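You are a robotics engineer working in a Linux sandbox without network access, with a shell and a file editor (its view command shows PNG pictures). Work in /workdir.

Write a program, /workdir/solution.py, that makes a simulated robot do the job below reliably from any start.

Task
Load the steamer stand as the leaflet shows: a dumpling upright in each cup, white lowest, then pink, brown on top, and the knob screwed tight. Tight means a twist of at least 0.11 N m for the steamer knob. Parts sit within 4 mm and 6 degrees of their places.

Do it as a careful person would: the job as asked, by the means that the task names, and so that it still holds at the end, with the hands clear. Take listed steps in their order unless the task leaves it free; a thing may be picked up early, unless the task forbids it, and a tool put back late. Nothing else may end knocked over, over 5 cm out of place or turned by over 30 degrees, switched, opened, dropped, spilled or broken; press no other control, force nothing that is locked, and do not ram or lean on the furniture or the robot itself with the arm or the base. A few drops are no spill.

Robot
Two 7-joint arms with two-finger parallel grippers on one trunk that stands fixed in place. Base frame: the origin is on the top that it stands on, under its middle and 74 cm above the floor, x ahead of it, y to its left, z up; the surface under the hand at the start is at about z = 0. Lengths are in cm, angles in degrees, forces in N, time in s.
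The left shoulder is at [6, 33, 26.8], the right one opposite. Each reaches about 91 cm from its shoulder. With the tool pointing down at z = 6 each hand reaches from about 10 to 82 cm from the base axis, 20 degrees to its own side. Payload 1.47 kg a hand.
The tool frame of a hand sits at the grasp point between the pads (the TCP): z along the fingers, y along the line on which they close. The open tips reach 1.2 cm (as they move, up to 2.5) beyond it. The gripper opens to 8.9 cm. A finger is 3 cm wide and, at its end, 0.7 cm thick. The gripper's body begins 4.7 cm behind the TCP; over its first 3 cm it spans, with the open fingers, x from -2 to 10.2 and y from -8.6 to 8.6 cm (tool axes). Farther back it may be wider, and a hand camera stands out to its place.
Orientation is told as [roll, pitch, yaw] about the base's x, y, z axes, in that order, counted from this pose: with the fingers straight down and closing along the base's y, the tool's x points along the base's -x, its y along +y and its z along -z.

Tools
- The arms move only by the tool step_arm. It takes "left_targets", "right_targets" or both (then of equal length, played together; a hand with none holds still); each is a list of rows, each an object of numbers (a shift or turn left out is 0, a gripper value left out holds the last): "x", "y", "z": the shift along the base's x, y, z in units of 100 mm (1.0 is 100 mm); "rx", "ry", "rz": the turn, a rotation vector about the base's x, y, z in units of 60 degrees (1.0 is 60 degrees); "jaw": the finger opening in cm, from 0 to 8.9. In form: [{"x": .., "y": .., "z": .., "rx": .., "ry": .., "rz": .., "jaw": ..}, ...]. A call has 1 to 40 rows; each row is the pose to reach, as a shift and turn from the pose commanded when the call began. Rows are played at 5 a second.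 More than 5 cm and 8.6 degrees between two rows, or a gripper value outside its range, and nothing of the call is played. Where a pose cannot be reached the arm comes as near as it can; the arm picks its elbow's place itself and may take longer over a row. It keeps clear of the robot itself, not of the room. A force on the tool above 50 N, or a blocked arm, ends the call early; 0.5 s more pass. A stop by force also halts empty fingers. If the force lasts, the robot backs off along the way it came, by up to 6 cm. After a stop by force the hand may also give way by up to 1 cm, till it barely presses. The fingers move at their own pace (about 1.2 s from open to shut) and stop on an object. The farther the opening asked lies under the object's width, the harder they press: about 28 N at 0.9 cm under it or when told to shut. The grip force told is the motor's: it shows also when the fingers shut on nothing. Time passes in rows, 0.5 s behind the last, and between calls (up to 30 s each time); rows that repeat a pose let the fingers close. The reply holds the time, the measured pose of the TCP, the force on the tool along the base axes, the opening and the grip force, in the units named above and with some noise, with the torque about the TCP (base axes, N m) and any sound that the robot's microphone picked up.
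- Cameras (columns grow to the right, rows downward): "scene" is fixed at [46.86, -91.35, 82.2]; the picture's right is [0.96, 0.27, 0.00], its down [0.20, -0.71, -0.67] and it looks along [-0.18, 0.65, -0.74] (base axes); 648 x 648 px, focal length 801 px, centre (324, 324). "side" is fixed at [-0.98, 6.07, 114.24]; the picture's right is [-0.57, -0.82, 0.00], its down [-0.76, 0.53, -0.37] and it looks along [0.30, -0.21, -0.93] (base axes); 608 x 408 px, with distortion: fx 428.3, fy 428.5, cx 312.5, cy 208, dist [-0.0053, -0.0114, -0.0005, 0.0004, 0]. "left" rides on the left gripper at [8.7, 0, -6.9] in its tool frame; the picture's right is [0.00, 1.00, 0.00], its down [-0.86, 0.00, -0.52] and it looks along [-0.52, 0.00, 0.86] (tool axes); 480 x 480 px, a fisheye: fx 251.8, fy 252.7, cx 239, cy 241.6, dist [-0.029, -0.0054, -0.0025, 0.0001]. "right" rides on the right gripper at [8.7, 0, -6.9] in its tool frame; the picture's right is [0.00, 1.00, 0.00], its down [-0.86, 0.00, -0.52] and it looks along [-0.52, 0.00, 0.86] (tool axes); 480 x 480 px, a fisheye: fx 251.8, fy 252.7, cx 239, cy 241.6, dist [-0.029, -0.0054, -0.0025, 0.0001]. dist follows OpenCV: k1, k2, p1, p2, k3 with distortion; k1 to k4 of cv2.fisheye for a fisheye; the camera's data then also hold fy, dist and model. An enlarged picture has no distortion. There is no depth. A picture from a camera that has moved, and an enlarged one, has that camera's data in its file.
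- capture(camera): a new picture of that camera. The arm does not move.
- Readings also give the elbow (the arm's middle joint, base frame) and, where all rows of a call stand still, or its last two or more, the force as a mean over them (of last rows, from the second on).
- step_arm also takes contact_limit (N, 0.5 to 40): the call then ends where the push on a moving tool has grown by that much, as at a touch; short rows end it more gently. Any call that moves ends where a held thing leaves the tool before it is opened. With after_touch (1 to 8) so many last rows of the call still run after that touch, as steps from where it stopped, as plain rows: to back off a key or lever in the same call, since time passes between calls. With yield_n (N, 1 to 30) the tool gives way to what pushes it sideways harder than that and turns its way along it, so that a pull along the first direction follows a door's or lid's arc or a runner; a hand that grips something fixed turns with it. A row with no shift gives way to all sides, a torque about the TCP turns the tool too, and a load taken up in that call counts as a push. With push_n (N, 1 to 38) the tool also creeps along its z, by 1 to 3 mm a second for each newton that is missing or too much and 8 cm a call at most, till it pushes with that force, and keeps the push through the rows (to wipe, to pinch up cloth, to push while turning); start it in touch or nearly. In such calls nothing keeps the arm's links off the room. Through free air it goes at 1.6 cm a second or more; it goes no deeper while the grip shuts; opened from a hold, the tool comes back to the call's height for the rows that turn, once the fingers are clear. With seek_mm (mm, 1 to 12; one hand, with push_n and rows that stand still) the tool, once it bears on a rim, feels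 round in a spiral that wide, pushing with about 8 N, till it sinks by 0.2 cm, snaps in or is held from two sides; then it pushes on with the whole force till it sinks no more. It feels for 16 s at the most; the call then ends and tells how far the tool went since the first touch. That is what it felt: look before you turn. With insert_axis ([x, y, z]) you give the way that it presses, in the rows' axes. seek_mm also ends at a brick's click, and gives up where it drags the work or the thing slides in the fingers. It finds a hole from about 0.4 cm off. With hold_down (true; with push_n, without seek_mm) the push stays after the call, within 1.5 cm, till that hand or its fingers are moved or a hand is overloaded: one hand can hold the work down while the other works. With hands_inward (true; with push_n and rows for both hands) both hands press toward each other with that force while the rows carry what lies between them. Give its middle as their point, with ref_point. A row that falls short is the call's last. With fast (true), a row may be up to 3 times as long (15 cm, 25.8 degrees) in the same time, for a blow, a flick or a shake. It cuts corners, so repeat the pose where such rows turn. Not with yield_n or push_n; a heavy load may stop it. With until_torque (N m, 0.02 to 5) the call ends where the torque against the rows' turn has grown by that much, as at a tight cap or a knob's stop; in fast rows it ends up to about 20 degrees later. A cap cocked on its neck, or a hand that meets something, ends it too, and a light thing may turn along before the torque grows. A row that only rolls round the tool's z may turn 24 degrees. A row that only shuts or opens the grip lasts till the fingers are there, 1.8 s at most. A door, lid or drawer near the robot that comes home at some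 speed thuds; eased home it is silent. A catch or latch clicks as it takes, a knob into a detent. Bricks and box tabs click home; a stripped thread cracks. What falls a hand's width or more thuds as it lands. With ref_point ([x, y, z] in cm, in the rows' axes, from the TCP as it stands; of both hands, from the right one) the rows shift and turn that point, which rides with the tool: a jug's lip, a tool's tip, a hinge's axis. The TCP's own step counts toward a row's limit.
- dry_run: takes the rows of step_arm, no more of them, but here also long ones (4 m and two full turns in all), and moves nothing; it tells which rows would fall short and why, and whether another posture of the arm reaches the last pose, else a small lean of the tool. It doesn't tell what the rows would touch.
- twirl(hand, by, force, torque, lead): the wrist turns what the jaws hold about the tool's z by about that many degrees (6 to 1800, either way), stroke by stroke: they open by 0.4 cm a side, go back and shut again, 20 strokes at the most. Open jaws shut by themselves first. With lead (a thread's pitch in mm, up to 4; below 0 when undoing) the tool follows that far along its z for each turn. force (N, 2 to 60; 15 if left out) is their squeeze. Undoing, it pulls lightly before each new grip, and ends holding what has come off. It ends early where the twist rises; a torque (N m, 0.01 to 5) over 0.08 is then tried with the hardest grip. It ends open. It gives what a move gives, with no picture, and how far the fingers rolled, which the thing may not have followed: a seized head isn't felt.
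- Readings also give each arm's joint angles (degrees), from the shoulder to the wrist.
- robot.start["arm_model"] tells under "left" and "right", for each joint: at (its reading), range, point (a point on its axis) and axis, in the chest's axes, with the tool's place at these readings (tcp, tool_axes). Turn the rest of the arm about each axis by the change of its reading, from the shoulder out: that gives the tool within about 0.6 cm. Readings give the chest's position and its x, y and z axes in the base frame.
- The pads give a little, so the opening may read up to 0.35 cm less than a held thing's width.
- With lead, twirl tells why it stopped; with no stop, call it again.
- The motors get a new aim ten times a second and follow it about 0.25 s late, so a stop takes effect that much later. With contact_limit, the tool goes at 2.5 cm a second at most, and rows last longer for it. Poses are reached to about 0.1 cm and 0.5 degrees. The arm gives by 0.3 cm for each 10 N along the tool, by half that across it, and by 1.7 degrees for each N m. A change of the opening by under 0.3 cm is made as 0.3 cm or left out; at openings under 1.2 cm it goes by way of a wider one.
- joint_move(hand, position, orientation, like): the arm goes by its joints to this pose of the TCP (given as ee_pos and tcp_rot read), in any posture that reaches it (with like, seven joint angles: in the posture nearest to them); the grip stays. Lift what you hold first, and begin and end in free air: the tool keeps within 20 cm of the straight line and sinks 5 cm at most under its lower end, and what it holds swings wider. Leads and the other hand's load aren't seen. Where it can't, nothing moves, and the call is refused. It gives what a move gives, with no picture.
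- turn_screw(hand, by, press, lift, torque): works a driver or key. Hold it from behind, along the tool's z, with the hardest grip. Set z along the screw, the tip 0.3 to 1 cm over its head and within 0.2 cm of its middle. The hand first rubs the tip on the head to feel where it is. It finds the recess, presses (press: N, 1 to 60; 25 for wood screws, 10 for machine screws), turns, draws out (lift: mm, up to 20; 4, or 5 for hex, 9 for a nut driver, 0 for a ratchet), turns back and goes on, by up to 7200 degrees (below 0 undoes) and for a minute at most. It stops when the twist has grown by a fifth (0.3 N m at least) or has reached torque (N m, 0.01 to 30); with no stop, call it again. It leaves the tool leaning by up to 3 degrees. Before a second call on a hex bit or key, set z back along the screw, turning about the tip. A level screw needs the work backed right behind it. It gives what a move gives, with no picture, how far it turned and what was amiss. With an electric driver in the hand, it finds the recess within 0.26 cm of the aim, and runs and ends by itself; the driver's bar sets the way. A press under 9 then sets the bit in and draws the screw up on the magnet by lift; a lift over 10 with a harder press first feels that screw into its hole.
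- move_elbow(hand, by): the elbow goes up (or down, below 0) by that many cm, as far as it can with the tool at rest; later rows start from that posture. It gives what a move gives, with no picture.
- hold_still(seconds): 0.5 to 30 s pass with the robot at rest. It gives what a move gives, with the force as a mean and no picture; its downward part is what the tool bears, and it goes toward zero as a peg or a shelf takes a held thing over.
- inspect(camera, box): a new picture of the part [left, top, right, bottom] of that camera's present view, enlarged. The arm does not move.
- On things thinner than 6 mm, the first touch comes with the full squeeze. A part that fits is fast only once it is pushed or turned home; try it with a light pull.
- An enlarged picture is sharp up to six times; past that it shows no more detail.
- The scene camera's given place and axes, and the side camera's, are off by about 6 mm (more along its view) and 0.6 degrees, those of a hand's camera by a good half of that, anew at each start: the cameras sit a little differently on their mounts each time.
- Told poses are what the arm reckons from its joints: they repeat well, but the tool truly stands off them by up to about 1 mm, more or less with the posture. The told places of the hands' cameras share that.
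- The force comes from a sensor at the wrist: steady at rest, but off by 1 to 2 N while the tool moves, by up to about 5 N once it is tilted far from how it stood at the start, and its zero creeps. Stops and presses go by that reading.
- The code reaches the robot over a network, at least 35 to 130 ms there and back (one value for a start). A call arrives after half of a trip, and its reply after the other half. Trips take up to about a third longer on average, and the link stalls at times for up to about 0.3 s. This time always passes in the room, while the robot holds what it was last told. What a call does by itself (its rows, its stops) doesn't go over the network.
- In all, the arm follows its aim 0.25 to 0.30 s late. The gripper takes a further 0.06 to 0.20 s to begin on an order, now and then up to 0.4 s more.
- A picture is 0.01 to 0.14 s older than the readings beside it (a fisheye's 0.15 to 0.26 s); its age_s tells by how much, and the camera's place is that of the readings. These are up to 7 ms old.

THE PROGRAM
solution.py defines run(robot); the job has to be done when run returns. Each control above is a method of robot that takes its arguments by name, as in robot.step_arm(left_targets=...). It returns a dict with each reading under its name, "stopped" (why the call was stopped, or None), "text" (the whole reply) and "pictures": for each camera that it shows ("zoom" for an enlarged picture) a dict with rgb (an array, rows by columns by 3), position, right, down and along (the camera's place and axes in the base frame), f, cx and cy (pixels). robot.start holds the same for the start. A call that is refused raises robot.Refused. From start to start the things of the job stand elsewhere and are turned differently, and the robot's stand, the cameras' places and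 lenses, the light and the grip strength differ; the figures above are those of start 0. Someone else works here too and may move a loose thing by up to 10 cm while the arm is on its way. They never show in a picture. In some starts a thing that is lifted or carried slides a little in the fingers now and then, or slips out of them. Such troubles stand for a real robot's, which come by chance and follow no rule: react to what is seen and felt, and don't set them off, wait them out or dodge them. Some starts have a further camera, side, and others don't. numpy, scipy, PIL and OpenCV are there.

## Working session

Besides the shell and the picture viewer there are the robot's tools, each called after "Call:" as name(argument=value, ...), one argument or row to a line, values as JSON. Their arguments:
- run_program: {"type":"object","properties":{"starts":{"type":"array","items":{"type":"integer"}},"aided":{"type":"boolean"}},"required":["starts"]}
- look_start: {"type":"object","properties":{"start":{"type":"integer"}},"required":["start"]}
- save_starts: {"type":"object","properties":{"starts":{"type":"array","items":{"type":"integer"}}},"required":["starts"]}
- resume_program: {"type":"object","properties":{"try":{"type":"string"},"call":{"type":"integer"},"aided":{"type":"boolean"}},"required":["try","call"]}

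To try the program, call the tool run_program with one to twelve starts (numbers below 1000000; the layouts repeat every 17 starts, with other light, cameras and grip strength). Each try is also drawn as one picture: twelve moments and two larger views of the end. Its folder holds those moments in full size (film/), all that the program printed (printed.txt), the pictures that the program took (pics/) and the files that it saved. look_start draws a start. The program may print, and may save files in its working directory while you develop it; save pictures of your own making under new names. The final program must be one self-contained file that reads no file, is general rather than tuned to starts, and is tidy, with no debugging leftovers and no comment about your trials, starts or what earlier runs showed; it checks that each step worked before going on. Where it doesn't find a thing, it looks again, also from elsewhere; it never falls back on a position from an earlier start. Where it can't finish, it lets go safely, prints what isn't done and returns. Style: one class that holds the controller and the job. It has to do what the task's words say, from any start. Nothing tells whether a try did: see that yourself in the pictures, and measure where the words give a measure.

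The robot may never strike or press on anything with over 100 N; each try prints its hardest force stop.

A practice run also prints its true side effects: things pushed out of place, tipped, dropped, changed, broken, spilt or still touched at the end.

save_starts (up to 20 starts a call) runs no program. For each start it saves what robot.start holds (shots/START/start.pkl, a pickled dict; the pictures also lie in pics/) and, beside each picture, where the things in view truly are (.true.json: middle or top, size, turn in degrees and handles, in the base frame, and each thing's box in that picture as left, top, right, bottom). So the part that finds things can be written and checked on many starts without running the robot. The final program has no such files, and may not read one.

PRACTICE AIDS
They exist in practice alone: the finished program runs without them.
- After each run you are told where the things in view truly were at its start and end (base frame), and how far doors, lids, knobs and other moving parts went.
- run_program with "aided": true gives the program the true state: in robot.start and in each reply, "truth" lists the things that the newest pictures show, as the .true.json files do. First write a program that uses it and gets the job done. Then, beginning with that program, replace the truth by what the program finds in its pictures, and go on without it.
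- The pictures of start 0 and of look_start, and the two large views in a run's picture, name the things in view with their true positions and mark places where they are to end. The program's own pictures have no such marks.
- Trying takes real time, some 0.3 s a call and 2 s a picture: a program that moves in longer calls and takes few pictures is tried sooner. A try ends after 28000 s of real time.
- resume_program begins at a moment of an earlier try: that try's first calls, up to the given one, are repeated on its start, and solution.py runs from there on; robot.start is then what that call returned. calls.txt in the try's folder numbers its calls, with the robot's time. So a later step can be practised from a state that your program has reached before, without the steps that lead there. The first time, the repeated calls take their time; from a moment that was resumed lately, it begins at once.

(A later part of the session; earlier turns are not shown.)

```bash
cd /workdir && wc -l src/*.py dev/*.py && cat src/10_head.py src/20_vision.py src/30_class.py
```

```text
   143 src/10_head.py
   161 src/20_vision.py
    24 src/30_class.py
   105 src/40_kin.py
   173 src/50_plan.py
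    83 src/60_move.py
   168 src/70_look.py
   127 src/80_map.py
   175 src/90_job.py
    37 dev/aid.py
    79 dev/base.py
    47 dev/dbg.py
    16 dev/e1.py
    24 dev/e2.py
    11 dev/e3.py
    21 dev/e4.py
    34 dev/e5.py
    28 dev/e6.py
    14 dev/e7.py
    54 dev/fake.py
    31 dev/kin.py
    14 dev/lib.py
    14 dev/montage.py
    12 dev/t1.py
    13 dev/t10.py
     6 dev/t11.py
    11 dev/t12.py
    21 dev/t2.py
    29 dev/t3.py
    25 dev/t4.py
    19 dev/t5.py
    12 dev/t6.py
    16 dev/t7.py
    48 dev/t8.py
    14 dev/t9.py
    20 dev/v1.py
     8 dev/v10.py
    29 dev/v2.py
    15 dev/v3.py
    25 dev/v4.py
    32 dev/v5.py
    16 dev/v6.py
    12 dev/v7.py
    16 dev/v8.py
     7 dev/v9.py
     4 dev/vo.py
    11 dev/world.py
  2004 total
"""Load the steamer stand: three plates, four dumplings on each, then the knob.

Lengths are in cm and angles in degrees, in the robot's base frame. The right arm does the work
and its hand camera does the looking; the left arm keeps out of the way.
"""
import cv2
import numpy as np
from scipy.optimize import least_squares
from scipy.spatial.transform import Rotation

UP = np.array([0.0, 0.0, 1.0])
TOOL_DOWN = np.diag([-1.0, 1.0, -1.0])

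# The parts. Heights count from a part's foot; profiles are rows of (height, radius).
FOOT_RADIUS, FOOT_TOP, COLLAR_TOP, ROD_RADIUS, ROD_TOP = 6.2, 0.35, 1.2, 0.3, 16.2
PLATE_RADIUS, DECK, HUB_RADIUS, HUB_TOP = 7.8, 1.4, 0.9, 4.6
CUP_CIRCLE, CUP_RADIUS, CUP_FLOOR = 4.7, 2.7, 0.2
DUMPLING = np.array([(0.0, 1.13), (0.33, 1.56), (0.85, 1.74), (1.55, 1.73), (2.3, 1.32), (2.93, 0.58), (3.5, 0.08)])
KNOB = np.array([(0.0, 0.9), (0.55, 0.9), (0.97, 1.5), (2.2, 1.5), (2.6, 1.2)])
COLOURS = ("white", "pink", "brown")
PROFILES = {"white": DUMPLING, "pink": DUMPLING, "brown": DUMPLING, "knob": KNOB}

# Colours are logarithmic (brightness, red - green, yellow - blue) and count from the table's.
OPPONENT = np.array([[1, 1, 1], [4, -4, 0], [2, 2, -4]], np.float32).T / 3
TONES = {"white": (0.13, -0.06, -0.1), "pink": (-0.33, 0.72, -0.06), "brown": (-0.8, 0.28, 0.14),
         "knob": (-0.8, -0.06, -0.2)}
TONE_SPREAD = np.array([0.3, 0.07, 0.05])

# The surroundings.
TRAY_HALF, TRAY_CORNER, TRAY_RIM, TRAY_FLOOR = np.array([14.0, 10.5]), 2.0, (1.0, 1.4), 0.4
LEAFLET_WIDTH, LEAFLET_RISE = 43.0, np.array([15.0, 0.0, 26.0])
COUNTER_TOP, COUNTER_SLAB, COUNTER_GAP = 16.7, 3.1, 2.0
MAST = [((-12, -3.5, 0), (8.5, 3.5, 12)), ((-60, -3, 0), (2.5, 3, 130))]
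MAP_PITCH = 0.2
PARKED = np.array([-35.0, -30, 0, 120, 0, 90, 0])

# Arm links as rows of balls, with all joints at zero, from the shoulder:
# (link, first centre, last centre, first radius, last radius, count).
LINKS = [
    (0, (0, 0, -24), (0, 0, -13), 4.9, 4.8, 5),
    (0, (0, 0, -30), (0, 0, -30), 7.4, 7.4, 1),
    (0, (-7, 0, -22), (-7, 0, -22), 3.5, 3.5, 1),
    (1, (0, 0, -10), (0, 0, 0), 4.8, 5.2, 4),
    (2, (0, 7.5, 0), (0, 7, 13), 5.0, 4.8, 4),
    (2, (0, 2, 13.5), (0, 0, 18), 5.0, 4.9, 2),
    (3, (0, 0, 21), (5.25, 0, 29.3), 4.9, 5.2, 3),
    (4, (5.25, -7, 29.3), (-2.5, -6, 39), 4.6, 4.6, 4),
    (4, (-2.5, -1, 41), (-2.5, 0, 46), 4.8, 4.6, 2),
    (5, (-2.5, 0, 49), (-2.5, -6, 56), 4.5, 3.6, 3),
    (5, (-2.5, -6.5, 59.5), (-2.5, -5.5, 63.55), 3.4, 4.2, 2),
    (6, (-2.5, 0, 63.55), (-10.1, 0, 62), 4.6, 4.8, 3),
    (6, (-10.1, 0, 65), (-10.1, 0, 71), 4.2, 4.0, 3),
]
# Hand body, side box, camera and its bracket as rows of balls in the tool frame.
HAND_BODY = [
    ((0.3, -3, -6.9), (0.3, 3, -6.9), 2.5, 2.5, 4),
    ((-1.5, -4, -5.3), (-1.5, 4, -5.3), 0.6, 0.6, 7),
    ((0.3, -2.3, -10), (0.3, 2.3, -10), 3.1, 3.1, 3),
    ((0, -1.4, -13.5), (0, 1.4, -13.5), 3.8, 3.8, 2),
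    ((0, -4.3, -16.5), (0, -4.3, -16.5), 1.4, 1.4, 1),
    ((-4.9, -2, -8.8), (-4.9, 2, -8.8), 0.9, 0.9, 5),
    ((-4.7, -1.6, -11.1), (-4.7, 1.6, -11.1), 1.3, 1.3, 3),
    ((4.2, 0, -11.9), (7.4, 0, -9.7), 0.9, 0.9, 4),
    ((9.2, 0, -8.2), (9.2, 0, -8.2), 2.2, 2.2, 1),
]


def unit(v):
    v = np.asarray(v, float)
    return v / np.maximum(np.linalg.norm(v, axis=-1, keepdims=True), 1e-12)


def turn(axis, degrees):
    """Rotation matrices about base axis 0, 1 or 2."""
    a = np.radians(np.asarray(degrees, float))
    i, j = (axis + 1) % 3, (axis + 2) % 3
    m = np.zeros(a.shape + (3, 3))
    m[..., axis, axis] = 1
    m[..., i, i] = m[..., j, j] = np.cos(a)
    m[..., j, i] = np.sin(a)
    m[..., i, j] = -np.sin(a)
    return m


def spun(vector):
    """Rotation matrix of a rotation vector."""
    return Rotation.from_rotvec(vector, degrees=True).as_matrix()


def heading(v):
    return np.degrees(np.arctan2(v[1], v[0]))


def tilt_of(rot):
    return np.degrees(np.arccos(np.clip(rot[..., 2, 2], -1, 1)))


def apart(a, b):
    """Distance of two points as seen from above."""
    return np.hypot(a[0] - b[0], a[1] - b[1])


def leaning(azimuth, tilt):
    """Tool pointing down, its camera toward azimuth, the hand leaning that way by tilt."""
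    return turn(2, np.asarray(azimuth) - 180) @ turn(1, -np.asarray(tilt)) @ TOOL_DOWN


def wrap(angle, period=360.0):
    return (angle + period / 2) % period - period / 2


def ring(radius, angles, z=0.0):
    a = np.radians(np.asarray(angles, float))
    return np.stack([radius * np.cos(a), radius * np.sin(a), z + 0 * a], -1)


def balls(first, last, r_first, r_last, count):
    return np.linspace([*first, r_first], [*last, r_last], count)


def crowding(gap, plenty):
    """Cost of a gap: none when it is plenty, forbidding when there is none."""
    return 2 * np.clip(1 - gap / plenty, 0, 1) ** 2 + 99 * (gap < 0)


def fingertip(opening):
    """How far the fingertips reach beyond the TCP at this opening."""
    return -3.0 + np.sqrt(5.5 ** 2 - (opening / 2 - 0.9) ** 2)


def hand_balls(opening):
    """Balls (x, y, z, radius) that cover the hand, in the tool frame."""
    tip, rows = fingertip(opening), [balls(*row) for row in HAND_BODY]
    for s in (-1, 1):
        pad, back = s * (opening / 2 + 0.35), s * (opening / 2 + 0.75)
        rows += [balls((-1.25, pad, tip - 0.35), (1.25, pad, tip - 0.35), 0.38, 0.38, 5),
                 balls((-1.25, pad, tip - 1.2), (-1.25, pad, tip - 3.5), 0.4, 0.4, 3),
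                 balls((1.25, pad, tip - 1.2), (1.25, pad, tip - 3.5), 0.4, 0.4, 3),
                 balls((0, back, tip - 1.5), (0, back, tip - 3.5), 0.8, 0.8, 3),
                 balls((0, back + s * 0.3, tip - 4.8), (0, back + s * 3.2, tip - 7.5), 1.4, 1.2, 3)]
    return np.vstack(rows)


def grid(xs, ys, pitch, z=0.0):
    x, y = np.meshgrid(np.arange(*xs, pitch), np.arange(*ys, pitch), indexing="ij")
    return np.dstack([x, y, z + 0 * x])


def circles(*rows):
    """Points and tangents of level circles (x, y, z, radius, count)."""
    points = [ring(r, np.arange(n) * 360 / n, z) + [x, y, 0] for x, y, z, r, n in rows]
    return np.vstack(points), np.vstack([ring(1, np.arange(n) * 360 / n + 90) for *_, n in rows])


def lines(*rows):
    """Points and tangents of straight lines (start, run, count)."""
    points = [np.linspace(start, np.add(start, run), n) for start, run, n in rows]
    return np.vstack(points), np.vstack([np.tile(unit(run), (n, 1)) for _, run, n in rows])


MAP = grid((-6, 74), (-90, 42), MAP_PITCH)
CUPS = ring(CUP_CIRCLE, [0, 90, 180, 270], CUP_FLOOR)
HOLES = np.vstack([ring(r, np.arange(4) * 90 + a, DECK) for r, a in ((5.0, 45), (6.4, 37.5), (6.4, 52.5))])
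EDGES = {
    "plate": circles((0, 0, DECK, PLATE_RADIUS - 0.07, 72), *[(x, y, DECK, CUP_RADIUS, 24) for x, y, _ in CUPS],
                     *[(*hole, 0.19, 6) for hole in HOLES], (0, 0, HUB_TOP, 0.87, 12), (0, 0, HUB_TOP, 0.34, 8)),
    "stand": circles((0, 0, FOOT_TOP, FOOT_RADIUS, 90)),
    "leaflet": lines(((0, 0, 0), (0, LEAFLET_WIDTH, 0), 24), ((0, 0, 0), LEAFLET_RISE, 16),
                     ((0, LEAFLET_WIDTH, 0), LEAFLET_RISE, 16)),
    "counter": lines(((0, 0, COUNTER_TOP), (50, 0, 0), 20), ((0, 0, COUNTER_TOP - COUNTER_SLAB), (50, 0, 0), 10),
                     ((0, COUNTER_GAP, 0), (50, 0, 0), 10), ((0, 0, COUNTER_TOP), (0, -25, 0), 16)),
}


def outline(kind, foot, rot, eye, count=48):
    """Points and tangents of the edges that a thing shows to an eye."""
    if kind in EDGES:
        points, tangents = EDGES[kind]
        return foot + points @ rot.T, tangents @ rot.T
    heights, radii = PROFILES[kind].T
    axis = rot[:, 2]
    sight = unit(foot + 1.4 * axis - eye)
    sideways = unit(np.cross(sight, [0.6, 0.8, 0.03]))
    tangents = ring(1, np.arange(count) * 360 / count)[:, :2] @ [sideways, np.cross(sight, sideways)]
    for _ in range(2):
        normals = unit(np.cross(tangents, sight))
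        rise = normals @ axis
        level = np.sqrt(np.maximum(1 - rise ** 2, 1e-6))
        k = (rise[:, None] * heights + level[:, None] * radii).argmax(1)
        points = foot + heights[k, None] * axis + (radii[k] / level)[:, None] * (normals - rise[:, None] * axis)
        sight = points - eye
    return points, tangents


def body_balls(kind, foot, rot):
    """Balls (x, y, z, radius) that roughly fill a thing."""
    if kind == "plate":
        local = np.vstack([np.c_[ring(r, np.arange(n) * 360 / n, 0.8), np.full(n, 0.95)]
                           for r, n in ((6.9, 26), (5.2, 20), (3.5, 13), (1.8, 7))] + [balls((0, 0, 2.3), (0, 0, 3.9), 0.95, 0.95, 3)])
    elif kind == "stand":
        local = balls((0, 0, 2), (0, 0, ROD_TOP), 0.4, 0.4, 20)
    else:
        local = np.array([[0, 0, 1.4, 1.9]])
    return np.c_[local[:, :3] @ rot.T + foot, local[:, 3]]


def project(view, points):
    """Pixels of base-frame points in a view."""
    x, y, z = np.moveaxis((points - view["place"]) @ view["axes"].T, -1, 0)
    if view["fisheye"] is None:
        scale = 1 / np.maximum(z, 1e-3)
    else:
        off = np.hypot(x, y) + 1e-9
        angle = np.arctan2(off, z)
        scale = angle * np.polyval([*view["fisheye"][::-1], 1], np.minimum(angle, 1.4) ** 2) / off
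    return np.stack([x * scale, y * scale], -1) * view["focal"] + view["centre"]


def in_picture(view, points):
    pixels, size = project(view, points), np.array(view["rgb"].shape[1::-1])
    inside = ((pixels > 3) & (pixels < size - 4)).all(-1) & ((points - view["place"]) @ view["axes"][2] > 1)
    if view["fisheye"] is None:
        return inside
    return inside & (np.linalg.norm(pixels - size / 2, axis=-1) < 0.53 * size[0])


def sample(image, pixels):
    """Image values at an array of pixels."""
    flat = pixels.reshape(-1, pixels.shape[-2], 2).astype(np.float32)
    values = cv2.remap(image, flat, None, cv2.INTER_LINEAR, borderMode=cv2.BORDER_REPLICATE)
    return values.reshape(pixels.shape[:-1] + image.shape[2:])


def tones(rgb):
    return np.log(rgb.astype(np.float32) + 15) @ OPPONENT


def edge_field(tone):
    """Colour gradients as doubled-angle vectors: their energy, and their direction freed of contrast."""
    tone = cv2.GaussianBlur(tone, (0, 0), 1.0)
    gx, gy = cv2.Sobel(tone, -1, 1, 0, scale=0.125), cv2.Sobel(tone, -1, 0, 1, scale=0.125)
    energy = (gx ** 2 + gy ** 2).sum(2)
    field = np.dstack([(gx ** 2 - gy ** 2).sum(2), 2 * (gx * gy).sum(2)])
    grain = max(6 * float(np.quantile(energy, 0.3)), 2e-5)
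    return dict(energy=field / grain, direction=field / (energy + grain)[..., None])


def edge_normals(view, points, tangents):
    pixels = project(view, points)
    along = unit(project(view, points + 0.02 * tangents) - pixels)
    return pixels, along[..., ::-1] * [1, -1]


def across(field, pixels, normals):
    """How much of a doubled-angle field, at pixels, lies along the normals."""
    values = sample(field, pixels)
    return values[..., 0] * (normals[..., 0] ** 2 - normals[..., 1] ** 2) + values[..., 1] * 2 * normals.prod(-1)


def agreement(view, points, tangents):
    """From -1 to 1: whether the picture has an edge along each tangent."""
    return across(view["direction"], *edge_normals(view, points, tangents))


def nearest_edges(view, points, tangents, reach):
    """For each point, the picture's likeliest edge within reach: its pixel, normal per cm and weight."""
    pixels, normals = edge_normals(view, points, tangents)
    scale = np.linalg.norm(project(view, points + 0.02 * view["axes"][0]) - pixels, axis=1) / 0.02
    span = np.clip(reach * np.median(scale), 2.5, 40)
    steps = np.arange(-np.ceil(span * 2), np.ceil(span * 2) + 1) / 2
    probes = pixels[:, None] + steps[:, None] * normals[:, None]
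    strength = np.sqrt(np.maximum(across(view["energy"], probes, normals[:, None]), 0))
    before, peak, after = strength[:, :-2], strength[:, 1:-1], strength[:, 2:]
    clean = np.maximum(across(view["direction"], probes, normals[:, None]), 0)[:, 1:-1]
    merit = (peak > before) * (peak >= after) * clean * peak / (peak + 4) * np.exp(-(steps[1:-1] / span) ** 2)
    best = np.arange(len(points)), merit.argmax(1)
    bend = np.maximum(2 * peak[best] - before[best] - after[best], 1e-6)
    offset = steps[1:-1][best[1]] + np.clip((after[best] - before[best]) / bend, -1, 1) / 4
    return pixels + offset[:, None] * normals, normals / scale[:, None], np.sqrt(merit[best])


def match(field, points, tangents):
    """For each cell of a map's direction field, the mean agreement with a level outline centred there."""
    half = int(abs(points[:, :2]).max() / MAP_PITCH) + 2
    kernel = np.zeros((2 * half + 1, 2 * half + 1, 2), np.float32)
    cells = np.rint(points[:, :2] / MAP_PITCH).astype(int) + half
    x, y = tangents[:, :2].T
    np.add.at(kernel, tuple(cells.T), np.c_[x * x - y * y, -2 * x * y] / len(points))
    return sum(cv2.filter2D(field[..., k], -1, kernel[..., k], borderType=cv2.BORDER_CONSTANT) for k in (0, 1))


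def peaks(score, apart, least):
    """Cells of a map that score highest within apart cm, best first."""
    size = 2 * int(apart / MAP_PITCH) + 1
    cells = np.argwhere((cv2.dilate(score, np.ones((size, size))) == score) & (score > least))
    return sorted(map(tuple, cells), key=lambda cell: -score[cell])


def likeness(tone):
    """The kind of small thing that a colour is nearest to, and how far off it is."""
    off = {kind: np.linalg.norm((tone - usual) / TONE_SPREAD) for kind, usual in TONES.items()}
    return min(off, key=off.get), min(off.values())


class Setback(Exception):
    """A step did not work out; the job looks again and tries anew."""


class Steamer:
    """Controller of both arms, and the job.

    A thing is a dict of its kind, the place of its foot and its axes (rot). Those on the stand
    have a tier, and the one in the fingers has its foot and axes in the tool frame (in_hand).
    """

    def __init__(self, robot):
        self.robot, self.state, self.hand = robot, dict(robot.start), "right"
        self.rng = np.random.default_rng(0)
        self.arm = {hand: self.read_arm_model(hand) for hand in ("left", "right")}
        self.mount = np.zeros(6)
        self.wide = self.as_view(robot.start["pictures"][self.hand])
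        self.things, self.plates = [], []
        self.stand = self.held = self.tray = self.leaflet = self.border = None
        # Until the room is mapped, the hand keeps high and away from the far wall.
        self.blocks = MAST + [((73, -300, 0), (200, 300, 200)), ((48, -300, 44), (200, -63, 200)),
                              ((60, -300, 0), (200, 300, 27))]
        self.clutter = 17.0
```

```bash
cd /workdir && cat src/40_kin.py src/50_plan.py src/60_move.py
```

```text
    # ------------------------------------------------------------------ kinematics

    def read_arm_model(self, hand):
        """Joint places and axes with all joints at zero, and the links' balls."""
        model = self.robot.start["arm_model"][hand]
        chest = np.array(self.robot.start["chest position"])
        points = np.array(model["point"] + [model["tcp"]]) + chest
        axes, tool = unit(model["axis"]), np.array(model["tool_axes"]).T
        for j in range(6, -1, -1):
            back = Rotation.from_rotvec(-axes[j] * model["at"][j], degrees=True).as_matrix()
            points[j + 1:] = (points[j + 1:] - points[j]) @ back.T + points[j]
            axes[j + 1:] = axes[j + 1:] @ back.T
            tool = back @ tool
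        about = np.abs(axes).argmax(1)
        origins = np.vstack([points[0], points[:7]])
        rows = [(link, balls(*row) + [*(points[0] - origins[link]), 0]) for link, *row in LINKS]
        return dict(points=points, about=about, sign=np.sign(axes[range(7), about]), tool=np.round(tool),
                    limits=np.array(model["range"]), balls=np.vstack([b for _, b in rows]),
                    link=np.concatenate([[link] * len(b) for link, b in rows]))

    def frames(self, hand, q):
        """Axes and origins of the base, the seven links and the tool for postures q."""
        arm, q = self.arm[hand], np.atleast_2d(q)
        axes, origin = np.empty((len(q), 9, 3, 3)), np.empty((len(q), 9, 3))
        axes[:, 0], origin[:, :2] = np.eye(3), arm["points"][0]
        for j in range(7):
            axes[:, j + 1] = axes[:, j] @ turn(arm["about"][j], arm["sign"][j] * q[:, j])
            origin[:, j + 2] = origin[:, j + 1] + axes[:, j + 1] @ (arm["points"][j + 1] - arm["points"][j])
        axes[:, 8] = axes[:, 7] @ arm["tool"]
        return axes, origin

    def tool_at(self, hand, q):
        axes, origin = self.frames(hand, q)
        return origin[:, 8], axes[:, 8]

    def jacobian(self, hand, axes, origin):
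        arm = self.arm[hand]
        spin = np.stack([axes[:, j, :, arm["about"][j]] * arm["sign"][j] for j in range(7)], 1)
        shift = np.cross(spin, origin[:, 8:] - origin[:, 1:8]) / 30
        return np.concatenate([shift, spin], 2).transpose(0, 2, 1)

    def postures(self, hand, places, rots, step=8.0):
        """Closed-form postures for tool poses, sampled over the last joint: (pose index, joints)."""
        arm = self.arm[hand]
        pts, last = arm["points"], np.arange(-168, 168.1, step)
        upper, fore = pts[3] - pts[0], pts[4] - pts[3]
        places, rots = np.reshape(places, (-1, 3)), np.reshape(rots, (-1, 3, 3))
        index, q7 = np.repeat(np.arange(len(places)), len(last)), np.tile(last, len(places))
        r6 = rots[index] @ arm["tool"].T @ turn(2, -q7)
        wrist = places[index] - pts[0] - r6 @ (pts[7] - pts[4])
        bend = ((wrist ** 2).sum(1) - upper @ upper - fore @ fore) / (2 * np.sqrt((upper @ upper) * (fore @ fore)))
        q4 = np.degrees(np.arccos(np.clip(bend, -1, 1)) + np.arctan2(upper[0], upper[2]) - np.arctan2(fore[0], fore[2]))
        elbow = turn(1, q4)
        w, w3, f3 = unit(wrist), unit(upper + elbow @ fore), elbow[:, :, 2]
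        along, n3 = (w3 * f3).sum(1), unit(np.cross(w3, f3))
        # The forearm lies on a cone about the line to the wrist, square to the sixth axis.
        lean = (r6[:, :, 1] * w).sum(1)
        u = unit(r6[:, :, 1] - w * lean[:, None])
        cos = -along * lean / np.sqrt(np.maximum((1 - along ** 2) * (1 - lean ** 2), 1e-12))
        sin = np.sqrt(np.maximum(1 - cos ** 2, 0))
        valid, found = (abs(bend) < 1) & (abs(cos) < 1), []
        for side in (-1, 1):
            n = np.cross(w, u * cos[:, None] + side * np.cross(w, u) * sin[:, None])
            r3 = np.stack([w, n, np.cross(w, n)], 2) @ np.stack([w3, n3, np.cross(w3, n3)], 1)
            rest = (r3 @ elbow).transpose(0, 2, 1) @ r6
            q1, q3, q5, q6 = np.degrees(np.arctan2(
                [r3[:, 1, 2], r3[:, 2, 1], -rest[:, 0, 1], -rest[:, 2, 0]],
                [r3[:, 0, 2], -r3[:, 2, 0], rest[:, 1, 1], rest[:, 2, 2]]))
            q2 = np.degrees(np.arccos(np.clip(r3[:, 2, 2], -1, 1)))
            found += [np.c_[q1, q2, q3, q4, q5, q6, q7], np.c_[wrap(q1 + 180), -q2, wrap(q3 + 180), q4, q5, q6, q7]]
        q = np.vstack(found) * arm["sign"]
        keep = np.tile(valid, 4) & (self.joint_room(hand, q) > 0)
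        return np.tile(index, 4)[keep], q[keep]

    def joint_room(self, hand, q):
        """Degrees left before a joint comes near its stop."""
        limits = self.arm[hand]["limits"]
        return np.minimum(q - limits[:, 0], limits[:, 1] - q).min(-1) - 5

    def follow(self, hand, q, shift, steps):
        """Postures that the arm passes through when the tool is shifted along a line."""
        q = np.array(np.atleast_2d(q), float)
        start, rot = self.tool_at(hand, q)
        trail, off = [q], np.zeros(len(q))
        for k in range(1, steps + 1):
            for _ in range(3):
                axes, origin = self.frames(hand, q)
                miss = np.c_[(start + np.asarray(shift) * k / steps - origin[:, 8]) / 30,
                             np.cross(axes[:, 8], rot, axis=1).sum(2) / 2]
                jac = self.jacobian(hand, axes, origin)
                gain = np.linalg.solve(jac @ jac.transpose(0, 2, 1) + 1e-4 * np.eye(6), miss[..., None])
                q = q + np.degrees(jac.transpose(0, 2, 1) @ gain)[..., 0]
            off = np.maximum(off, np.linalg.norm(miss, axis=1) * 30)
            trail.append(q)
        return np.stack(trail, 1), off < 0.1

    def awkwardness(self, hand, q):
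        """Cost of postures: a low elbow, joints near their stops, nearness to a singularity."""
        axes, origin = self.frames(hand, q)
        jac = self.jacobian(hand, axes, origin)
        agility = np.sqrt(np.maximum(np.linalg.eigvalsh(jac @ jac.transpose(0, 2, 1))[:, 0], 0))
        return (np.maximum(45 - origin[:, 4, 2], 0) / 12 + np.maximum(15 - self.joint_room(hand, q), 0) / 15
                + np.maximum(0.22 - agility, 0) * 15 + (abs(q[:, 2]) + abs(q[:, 4])) / 200)


    # ------------------------------------------------------------------ keeping clear

    def posts(self, skip):
        """What stands on the table, as upright cylinders (x, y, radius, top)."""
        rows = [(0.0, 0.0, 5.5, 8.0)]
        for thing in self.things:
            if thing is skip or thing is self.held:
                continue
            x, y, z = thing["place"]
            if thing["kind"] == "plate":
                rows += [(x, y, PLATE_RADIUS, z + DECK), (x, y, HUB_RADIUS, z + HUB_TOP)]
            elif thing["kind"] == "stand":
                rows += [(x, y, FOOT_RADIUS, 0.6), (x, y, ROD_RADIUS, ROD_TOP)]
            else:
                height, radius = PROFILES[thing["kind"]].max(0)
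                rows.append((x, y, radius, z + height))
        return np.array(rows)

    def gap_to_room(self, p):
        """Distance of points from the furniture, the leaflet and the robot's mast."""
        gap = np.full(p.shape[:-1], 99.0)
        for low, high in self.blocks:
            out = np.maximum(np.asarray(low) - p, p - np.asarray(high))
            gap = np.minimum(gap, np.linalg.norm(np.maximum(out, 0), axis=-1) + np.minimum(out.max(-1), 0))
        if self.leaflet is None:
            return gap
        corner, axes = self.leaflet
        x, y, z = np.moveaxis((p - corner) @ axes, -1, 0)
        face = np.maximum((z * LEAFLET_RISE[0] - x * LEAFLET_RISE[2]) / np.linalg.norm(LEAFLET_RISE), z - LEAFLET_RISE[2])
        side = np.maximum(-y, y - LEAFLET_WIDTH)
        return np.minimum(gap, np.hypot(np.maximum(face, 0), np.maximum(side, 0)) + np.minimum(np.maximum(face, side), 0) - 0.5)

    def gap_to_things(self, p, skip=None):
        """Distance of points from the loose things and the tray's rim."""
        gap = np.full(p.shape[:-1], 99.0)
        low = p[..., 2] < ROD_TOP + 9
        x, y, z = p[low].T
        posts = self.posts(skip)
        side = np.hypot(x[:, None] - posts[:, 0], y[:, None] - posts[:, 1]) - posts[:, 2]
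        above = z[:, None] - posts[:, 3]
        if self.tray is not None:
            side = np.c_[side, abs(self.outside_tray(p[low]) + TRAY_RIM[0] / 2) - TRAY_RIM[0] / 2]
            above = np.c_[above, z - TRAY_RIM[1]]
        gap[low] = (np.hypot(np.maximum(side, 0), np.maximum(above, 0)) + np.minimum(np.maximum(side, above), 0)).min(1)
        return gap

    def outside_tray(self, p):
        centre, axes = self.tray
        out = abs((p - centre) @ axes)[..., :2] - TRAY_HALF + TRAY_CORNER
        return np.linalg.norm(np.maximum(out, 0), axis=-1) + np.minimum(out.max(-1), 0) - TRAY_CORNER

    def arm_balls(self, hand, q, tool):
        """Centres (postures, balls, 3), radii and links of the arm with the tool's balls."""
        axes, origin = self.frames(hand, q)
        link = np.r_[self.arm[hand]["link"], np.full(len(tool), 8)]
        local = np.vstack([self.arm[hand]["balls"], tool])
        return np.einsum("nbij,bj->nbi", axes[:, link], local[:, :3]) + origin[:, link], local[:, 3], link

    def arm_gap(self, hand, q, tool):
        """Spare room of the arm's links from the room, and of links and tool from the robot itself."""
        p, r, link = self.arm_balls(hand, q, tool)

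        def between(a, ra, b, rb):
            square = (a ** 2).sum(2)[:, :, None] + (b ** 2).sum(2)[:, None] - 2 * a @ b.transpose(0, 2, 1)
            return (np.sqrt(np.maximum(square, 0)) - ra[:, None] - rb).min((1, 2))

        limbs = (link >= 2) & (link < 8)
        near = np.minimum(np.minimum(self.gap_to_room(p[:, limbs]), self.gap_to_things(p[:, limbs])), p[:, limbs, 2] - 4)
        gaps = [(near - r[limbs]).min(1) - 1.5]
        for a, b in ((link <= 2, link >= 5), (link == 0, (link == 3) | (link == 4)), ((link == 3) | (link == 4), link == 8)):
            gaps.append(between(p[:, a], r[a], p[:, b], r[b]) - 0.5)
        wrist, camera = link == 5, (link == 8) & (np.r_[np.zeros(len(r) - len(tool)), tool[:, 0]] > 7)
        gaps.append(between(p[:, wrist], r[wrist], p[:, camera], r[camera]) - 0.5)
        other = "left" if hand == "right" else "right"
        po, ro, _ = self.arm_balls(other, self.joints(other), hand_balls(8.9))
        big, mine = ro > 1.1, (link >= 2) & (r > 0.85)
        gaps.append(between(p[:, mine], r[mine], po[:, big], ro[big]) - 3.0)
        return np.min(gaps, 0)

    # ------------------------------------------------------------------ planning

    def stations(self, foot, offset, rots, rise, opening, kind, skip=None, slack=0.15):
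        """Ways to bring the hand straight down until its point offset lies at foot, best first.

        Each way holds its cost, the tool's axes (one of rots) and the posture rise cm higher.
        """
        hand, places = self.hand, foot - rots @ offset
        tool = hand_balls(opening)
        p = tool[:, :3] @ rots.transpose(0, 2, 1) + places[:, None]
        p = p[:, None] + np.linspace(0, rise, 4)[:, None, None] * UP
        snug = (np.minimum(self.gap_to_things(p, skip), self.gap_to_room(p)) - tool[:, 3]).min((1, 2))
        usable = np.flatnonzero(snug > slack)
        index, q = self.postures(hand, places[usable], rots[usable])
        if not len(q):
            return []
        index = usable[index]
        tool = np.vstack([tool, body_balls(kind, offset, rots[0].T)])
        cost = self.awkwardness(hand, q) + crowding(self.arm_gap(hand, q, tool[tool[:, 3] > 0.85]), 2.5)
        best = [k for i in usable for k in np.flatnonzero(index == i)[np.argsort(cost[index == i])[:4]] if cost[k] < 9]
        if not best:
            return []
        trail, tracks = self.follow(hand, q[best], rise * UP, 5)
        flat = trail.reshape(-1, 7)
        cost = (self.awkwardness(hand, flat) + crowding(self.arm_gap(hand, flat, tool), 2.5)
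                + 99 * (self.joint_room(hand, flat) < 0)).reshape(len(best), -1).max(1)
        cost += 2 * crowding(snug[index[best]] - slack, 1.4) + 99 * ~tracks + abs(np.diff(trail, axis=1)).max((1, 2)) / 40
        return [dict(cost=cost[k], rot=rots[index[best[k]]], q=trail[k, -1], offset=offset)
                for k in np.argsort(cost) if cost[k] < 12]

    def travel_gap(self, hand, q, lean=180):
        """Spare room of arm, hand and load on their way over the table; the load may lean so far."""
        tool = hand_balls(self.opening(hand))
        tool = np.vstack([tool[tool[:, 3] > 0.75], [[0, s * (self.opening(hand) / 2 + 0.3), 1.2, 1.7] for s in (-1, 1)]])
        place, rot = self.tool_at(hand, q)
        gap = 99.0
        if self.held is not None and hand == self.hand:
            load = body_balls(self.held["kind"], *self.held["in_hand"])
            tool = np.vstack([tool, load[:26]])
            gap = lean - tilt_of(rot @ self.held["in_hand"][1])
        p = tool[:, :3] @ rot.transpose(0, 2, 1) + place[:, None]
        near = np.minimum(np.minimum(self.gap_to_things(p), self.gap_to_room(p)), p[..., 2] - self.clutter)
        return np.minimum(np.minimum((near - tool[:, 3]).min(1) - 2.0, self.arm_gap(hand, q, tool) - 1.0), gap)

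    def route(self, hand, start, goal, barred, lean):
        """A chain of postures from start to goal whose joint-wise legs are clear, or None.

        A tree of legs grows from each end until the two meet. Close to an end, the way may be as
        tight as it is there.
        """
        ends = np.array([start, goal])
        slack, spots = np.minimum(self.travel_gap(hand, ends) - 0.1, 0), self.tool_at(hand, ends)[0]

        def advance(a, b):
            """The part of the leg from a to b that is clear, from 0 to 1."""
            if any(abs(np.array([a, b]) - legs).max() < 3 for leg in barred for legs in (leg, leg[::-1])):
                return 0.0
            q = np.linspace(a, b, int(abs(b - a).max() / 2.0) + 3)
            for k in range(0, len(q), 24):
                away = np.linalg.norm(self.tool_at(hand, q[k:k + 24])[0][:, None] - spots, axis=2)
                tight = self.travel_gap(hand, q[k:k + 24], lean) < (slack * np.clip(1.5 - away / 8, 0, 1)).min(1)
                if tight.any():
                    return max(k + tight.argmax() - 2, 0) / (len(q) - 1)
            return 1.0

        def nearest(tree, q):
            return min(tree, key=lambda chain: np.linalg.norm((chain[-1] - q) * [2, 2, 1.5, 1.5, 1, 1, 0.5]))

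        trees, limits = [[[start]], [[goal]]], self.arm[hand]["limits"]
        for attempt in range(300):
            side = attempt % 2
            chain = trees[side][-1]
            if attempt:
                if attempt <= 8:
                    aim = self.follow(hand, chain[-1], 5 * UP, 2)[0][0, -1]
                else:
                    aim = self.rng.normal(ends[side] + self.rng.random() * (ends[1 - side] - ends[side]), self.rng.uniform(15, 60))
                    chain = nearest(trees[side], aim)
                aim = np.clip(aim, limits[:, 0] + 6, limits[:, 1] - 6)
                part = advance(chain[-1], aim)
                if part == 0:
                    continue
                chain = chain + [chain[-1] + part * (aim - chain[-1])]
                trees[side].append(chain)
            other = nearest(trees[1 - side], chain[-1]) if attempt > 8 else trees[1 - side][-1]
            if advance(chain[-1], other[-1]) == 1:
                rest = (chain + other[::-1])[::1 - 2 * side]
                short = [rest.pop(0)]
                while rest:
                    k = next((k for k in range(len(rest) - 1, 0, -1) if advance(short[-1], rest[k]) == 1), 0)
                    short, rest = short + [rest[k]], rest[k + 1:]
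                return short
        return None

    # ------------------------------------------------------------------ moving

    def call(self, name, **arguments):
        reply = getattr(self.robot, name)(**arguments)
        self.state.update(reply)
        return reply

    def joints(self, hand):
        return np.array(self.state[hand + "_joint angles"])

    def opening(self, hand):
        return self.state[hand + "_opening"]

    def pose(self, hand):
        rot = Rotation.from_euler("xyz", self.state[hand + "_tcp_rot"], degrees=True).as_matrix()
        return np.array(self.state[hand + "_ee_pos"]), rot @ TOOL_DOWN

    def travel(self, hand, goal):
        """Go to a posture by the joints, round whatever is in the way; False if there is no way."""
        barred = []
        while len(barred) < 4:
            chain = self.route(hand, self.joints(hand), goal, barred, 50)
            if chain is None and self.held is not None:
                chain = self.route(hand, self.joints(hand), goal, barred, 180)
            if chain is None:
                break
            try:
                for leg in zip(chain, chain[1:]):
                    self.swing(hand, *leg)
                return True
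            except self.robot.Refused:
                barred.append(np.array(leg))
        return False

    def travel_to_any(self, hand, q):
        """Go to the easiest of several postures."""
        if len(q):
            cost = (self.awkwardness(hand, q) + crowding(self.travel_gap(hand, q), 2.0)
                    + np.linalg.norm(q - self.joints(hand), axis=1) / 250)
            for k in np.argsort(cost)[:12:4]:
                if cost[k] < 6 and self.travel(hand, q[k]):
                    return
        raise Setback("the %s arm cannot get there" % hand)

    def swing(self, hand, start, goal):
        """One joint-wise leg, halved until the tool keeps near the straight line."""
        if abs(goal - start).max() < 0.5:
            return
        places, rots = self.tool_at(hand, np.linspace(start, goal, 13))
        if (np.linalg.norm(places - np.linspace(places[0], places[-1], 13), axis=1).max() > 14
                or places[:, 2].min() < places[[0, -1], 2].min() - 3):
            self.swing(hand, start, (start + goal) / 2)
            self.swing(hand, (start + goal) / 2, goal)
            return
        angles = Rotation.from_matrix(rots[-1] @ TOOL_DOWN).as_euler("xyz", degrees=True)
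        reply = self.call("joint_move", hand=hand, position=places[-1].tolist(), orientation=angles.tolist(),
                          like=goal.tolist())
        if reply["stopped"]:
            raise Setback("the %s arm was stopped: %s" % (hand, reply["stopped"]))

    def rows(self, shift, spin=(0, 0, 0), pace=2.0, rest=0):
        """Rows along a straight line, pace cm apart; spin is a rotation vector in degrees."""
        count = int(max(1, np.ceil(np.linalg.norm(shift) / pace), np.ceil(np.linalg.norm(spin) / 5)))
        count = min(count, 40 - rest)
        whole = np.r_[np.asarray(shift) / 10, np.asarray(spin) / 60]
        return [dict(zip(("x", "y", "z", "rx", "ry", "rz"), (whole * min(k / count, 1)).tolist()))
                for k in range(1, count + rest + 1)]

    def step(self, rows, **options):
        return self.call("step_arm", **{self.hand + "_targets": rows}, **options)

    def glide(self, place, rot=None, pace=2.0, rest=0, **options):
        """Move the working hand along a straight line to a pose."""
        here, facing = self.pose(self.hand)
        spin = np.zeros(3) if rot is None else Rotation.from_matrix(rot @ facing.T).as_rotvec(degrees=True)
        return self.step(self.rows(place - here, spin, pace, rest), **options)

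    def set_jaw(self, opening, rows=1):
        return self.step([{"jaw": float(opening)}] * rows)

    def settle(self):
        self.call("hold_still", seconds=0.5)
```

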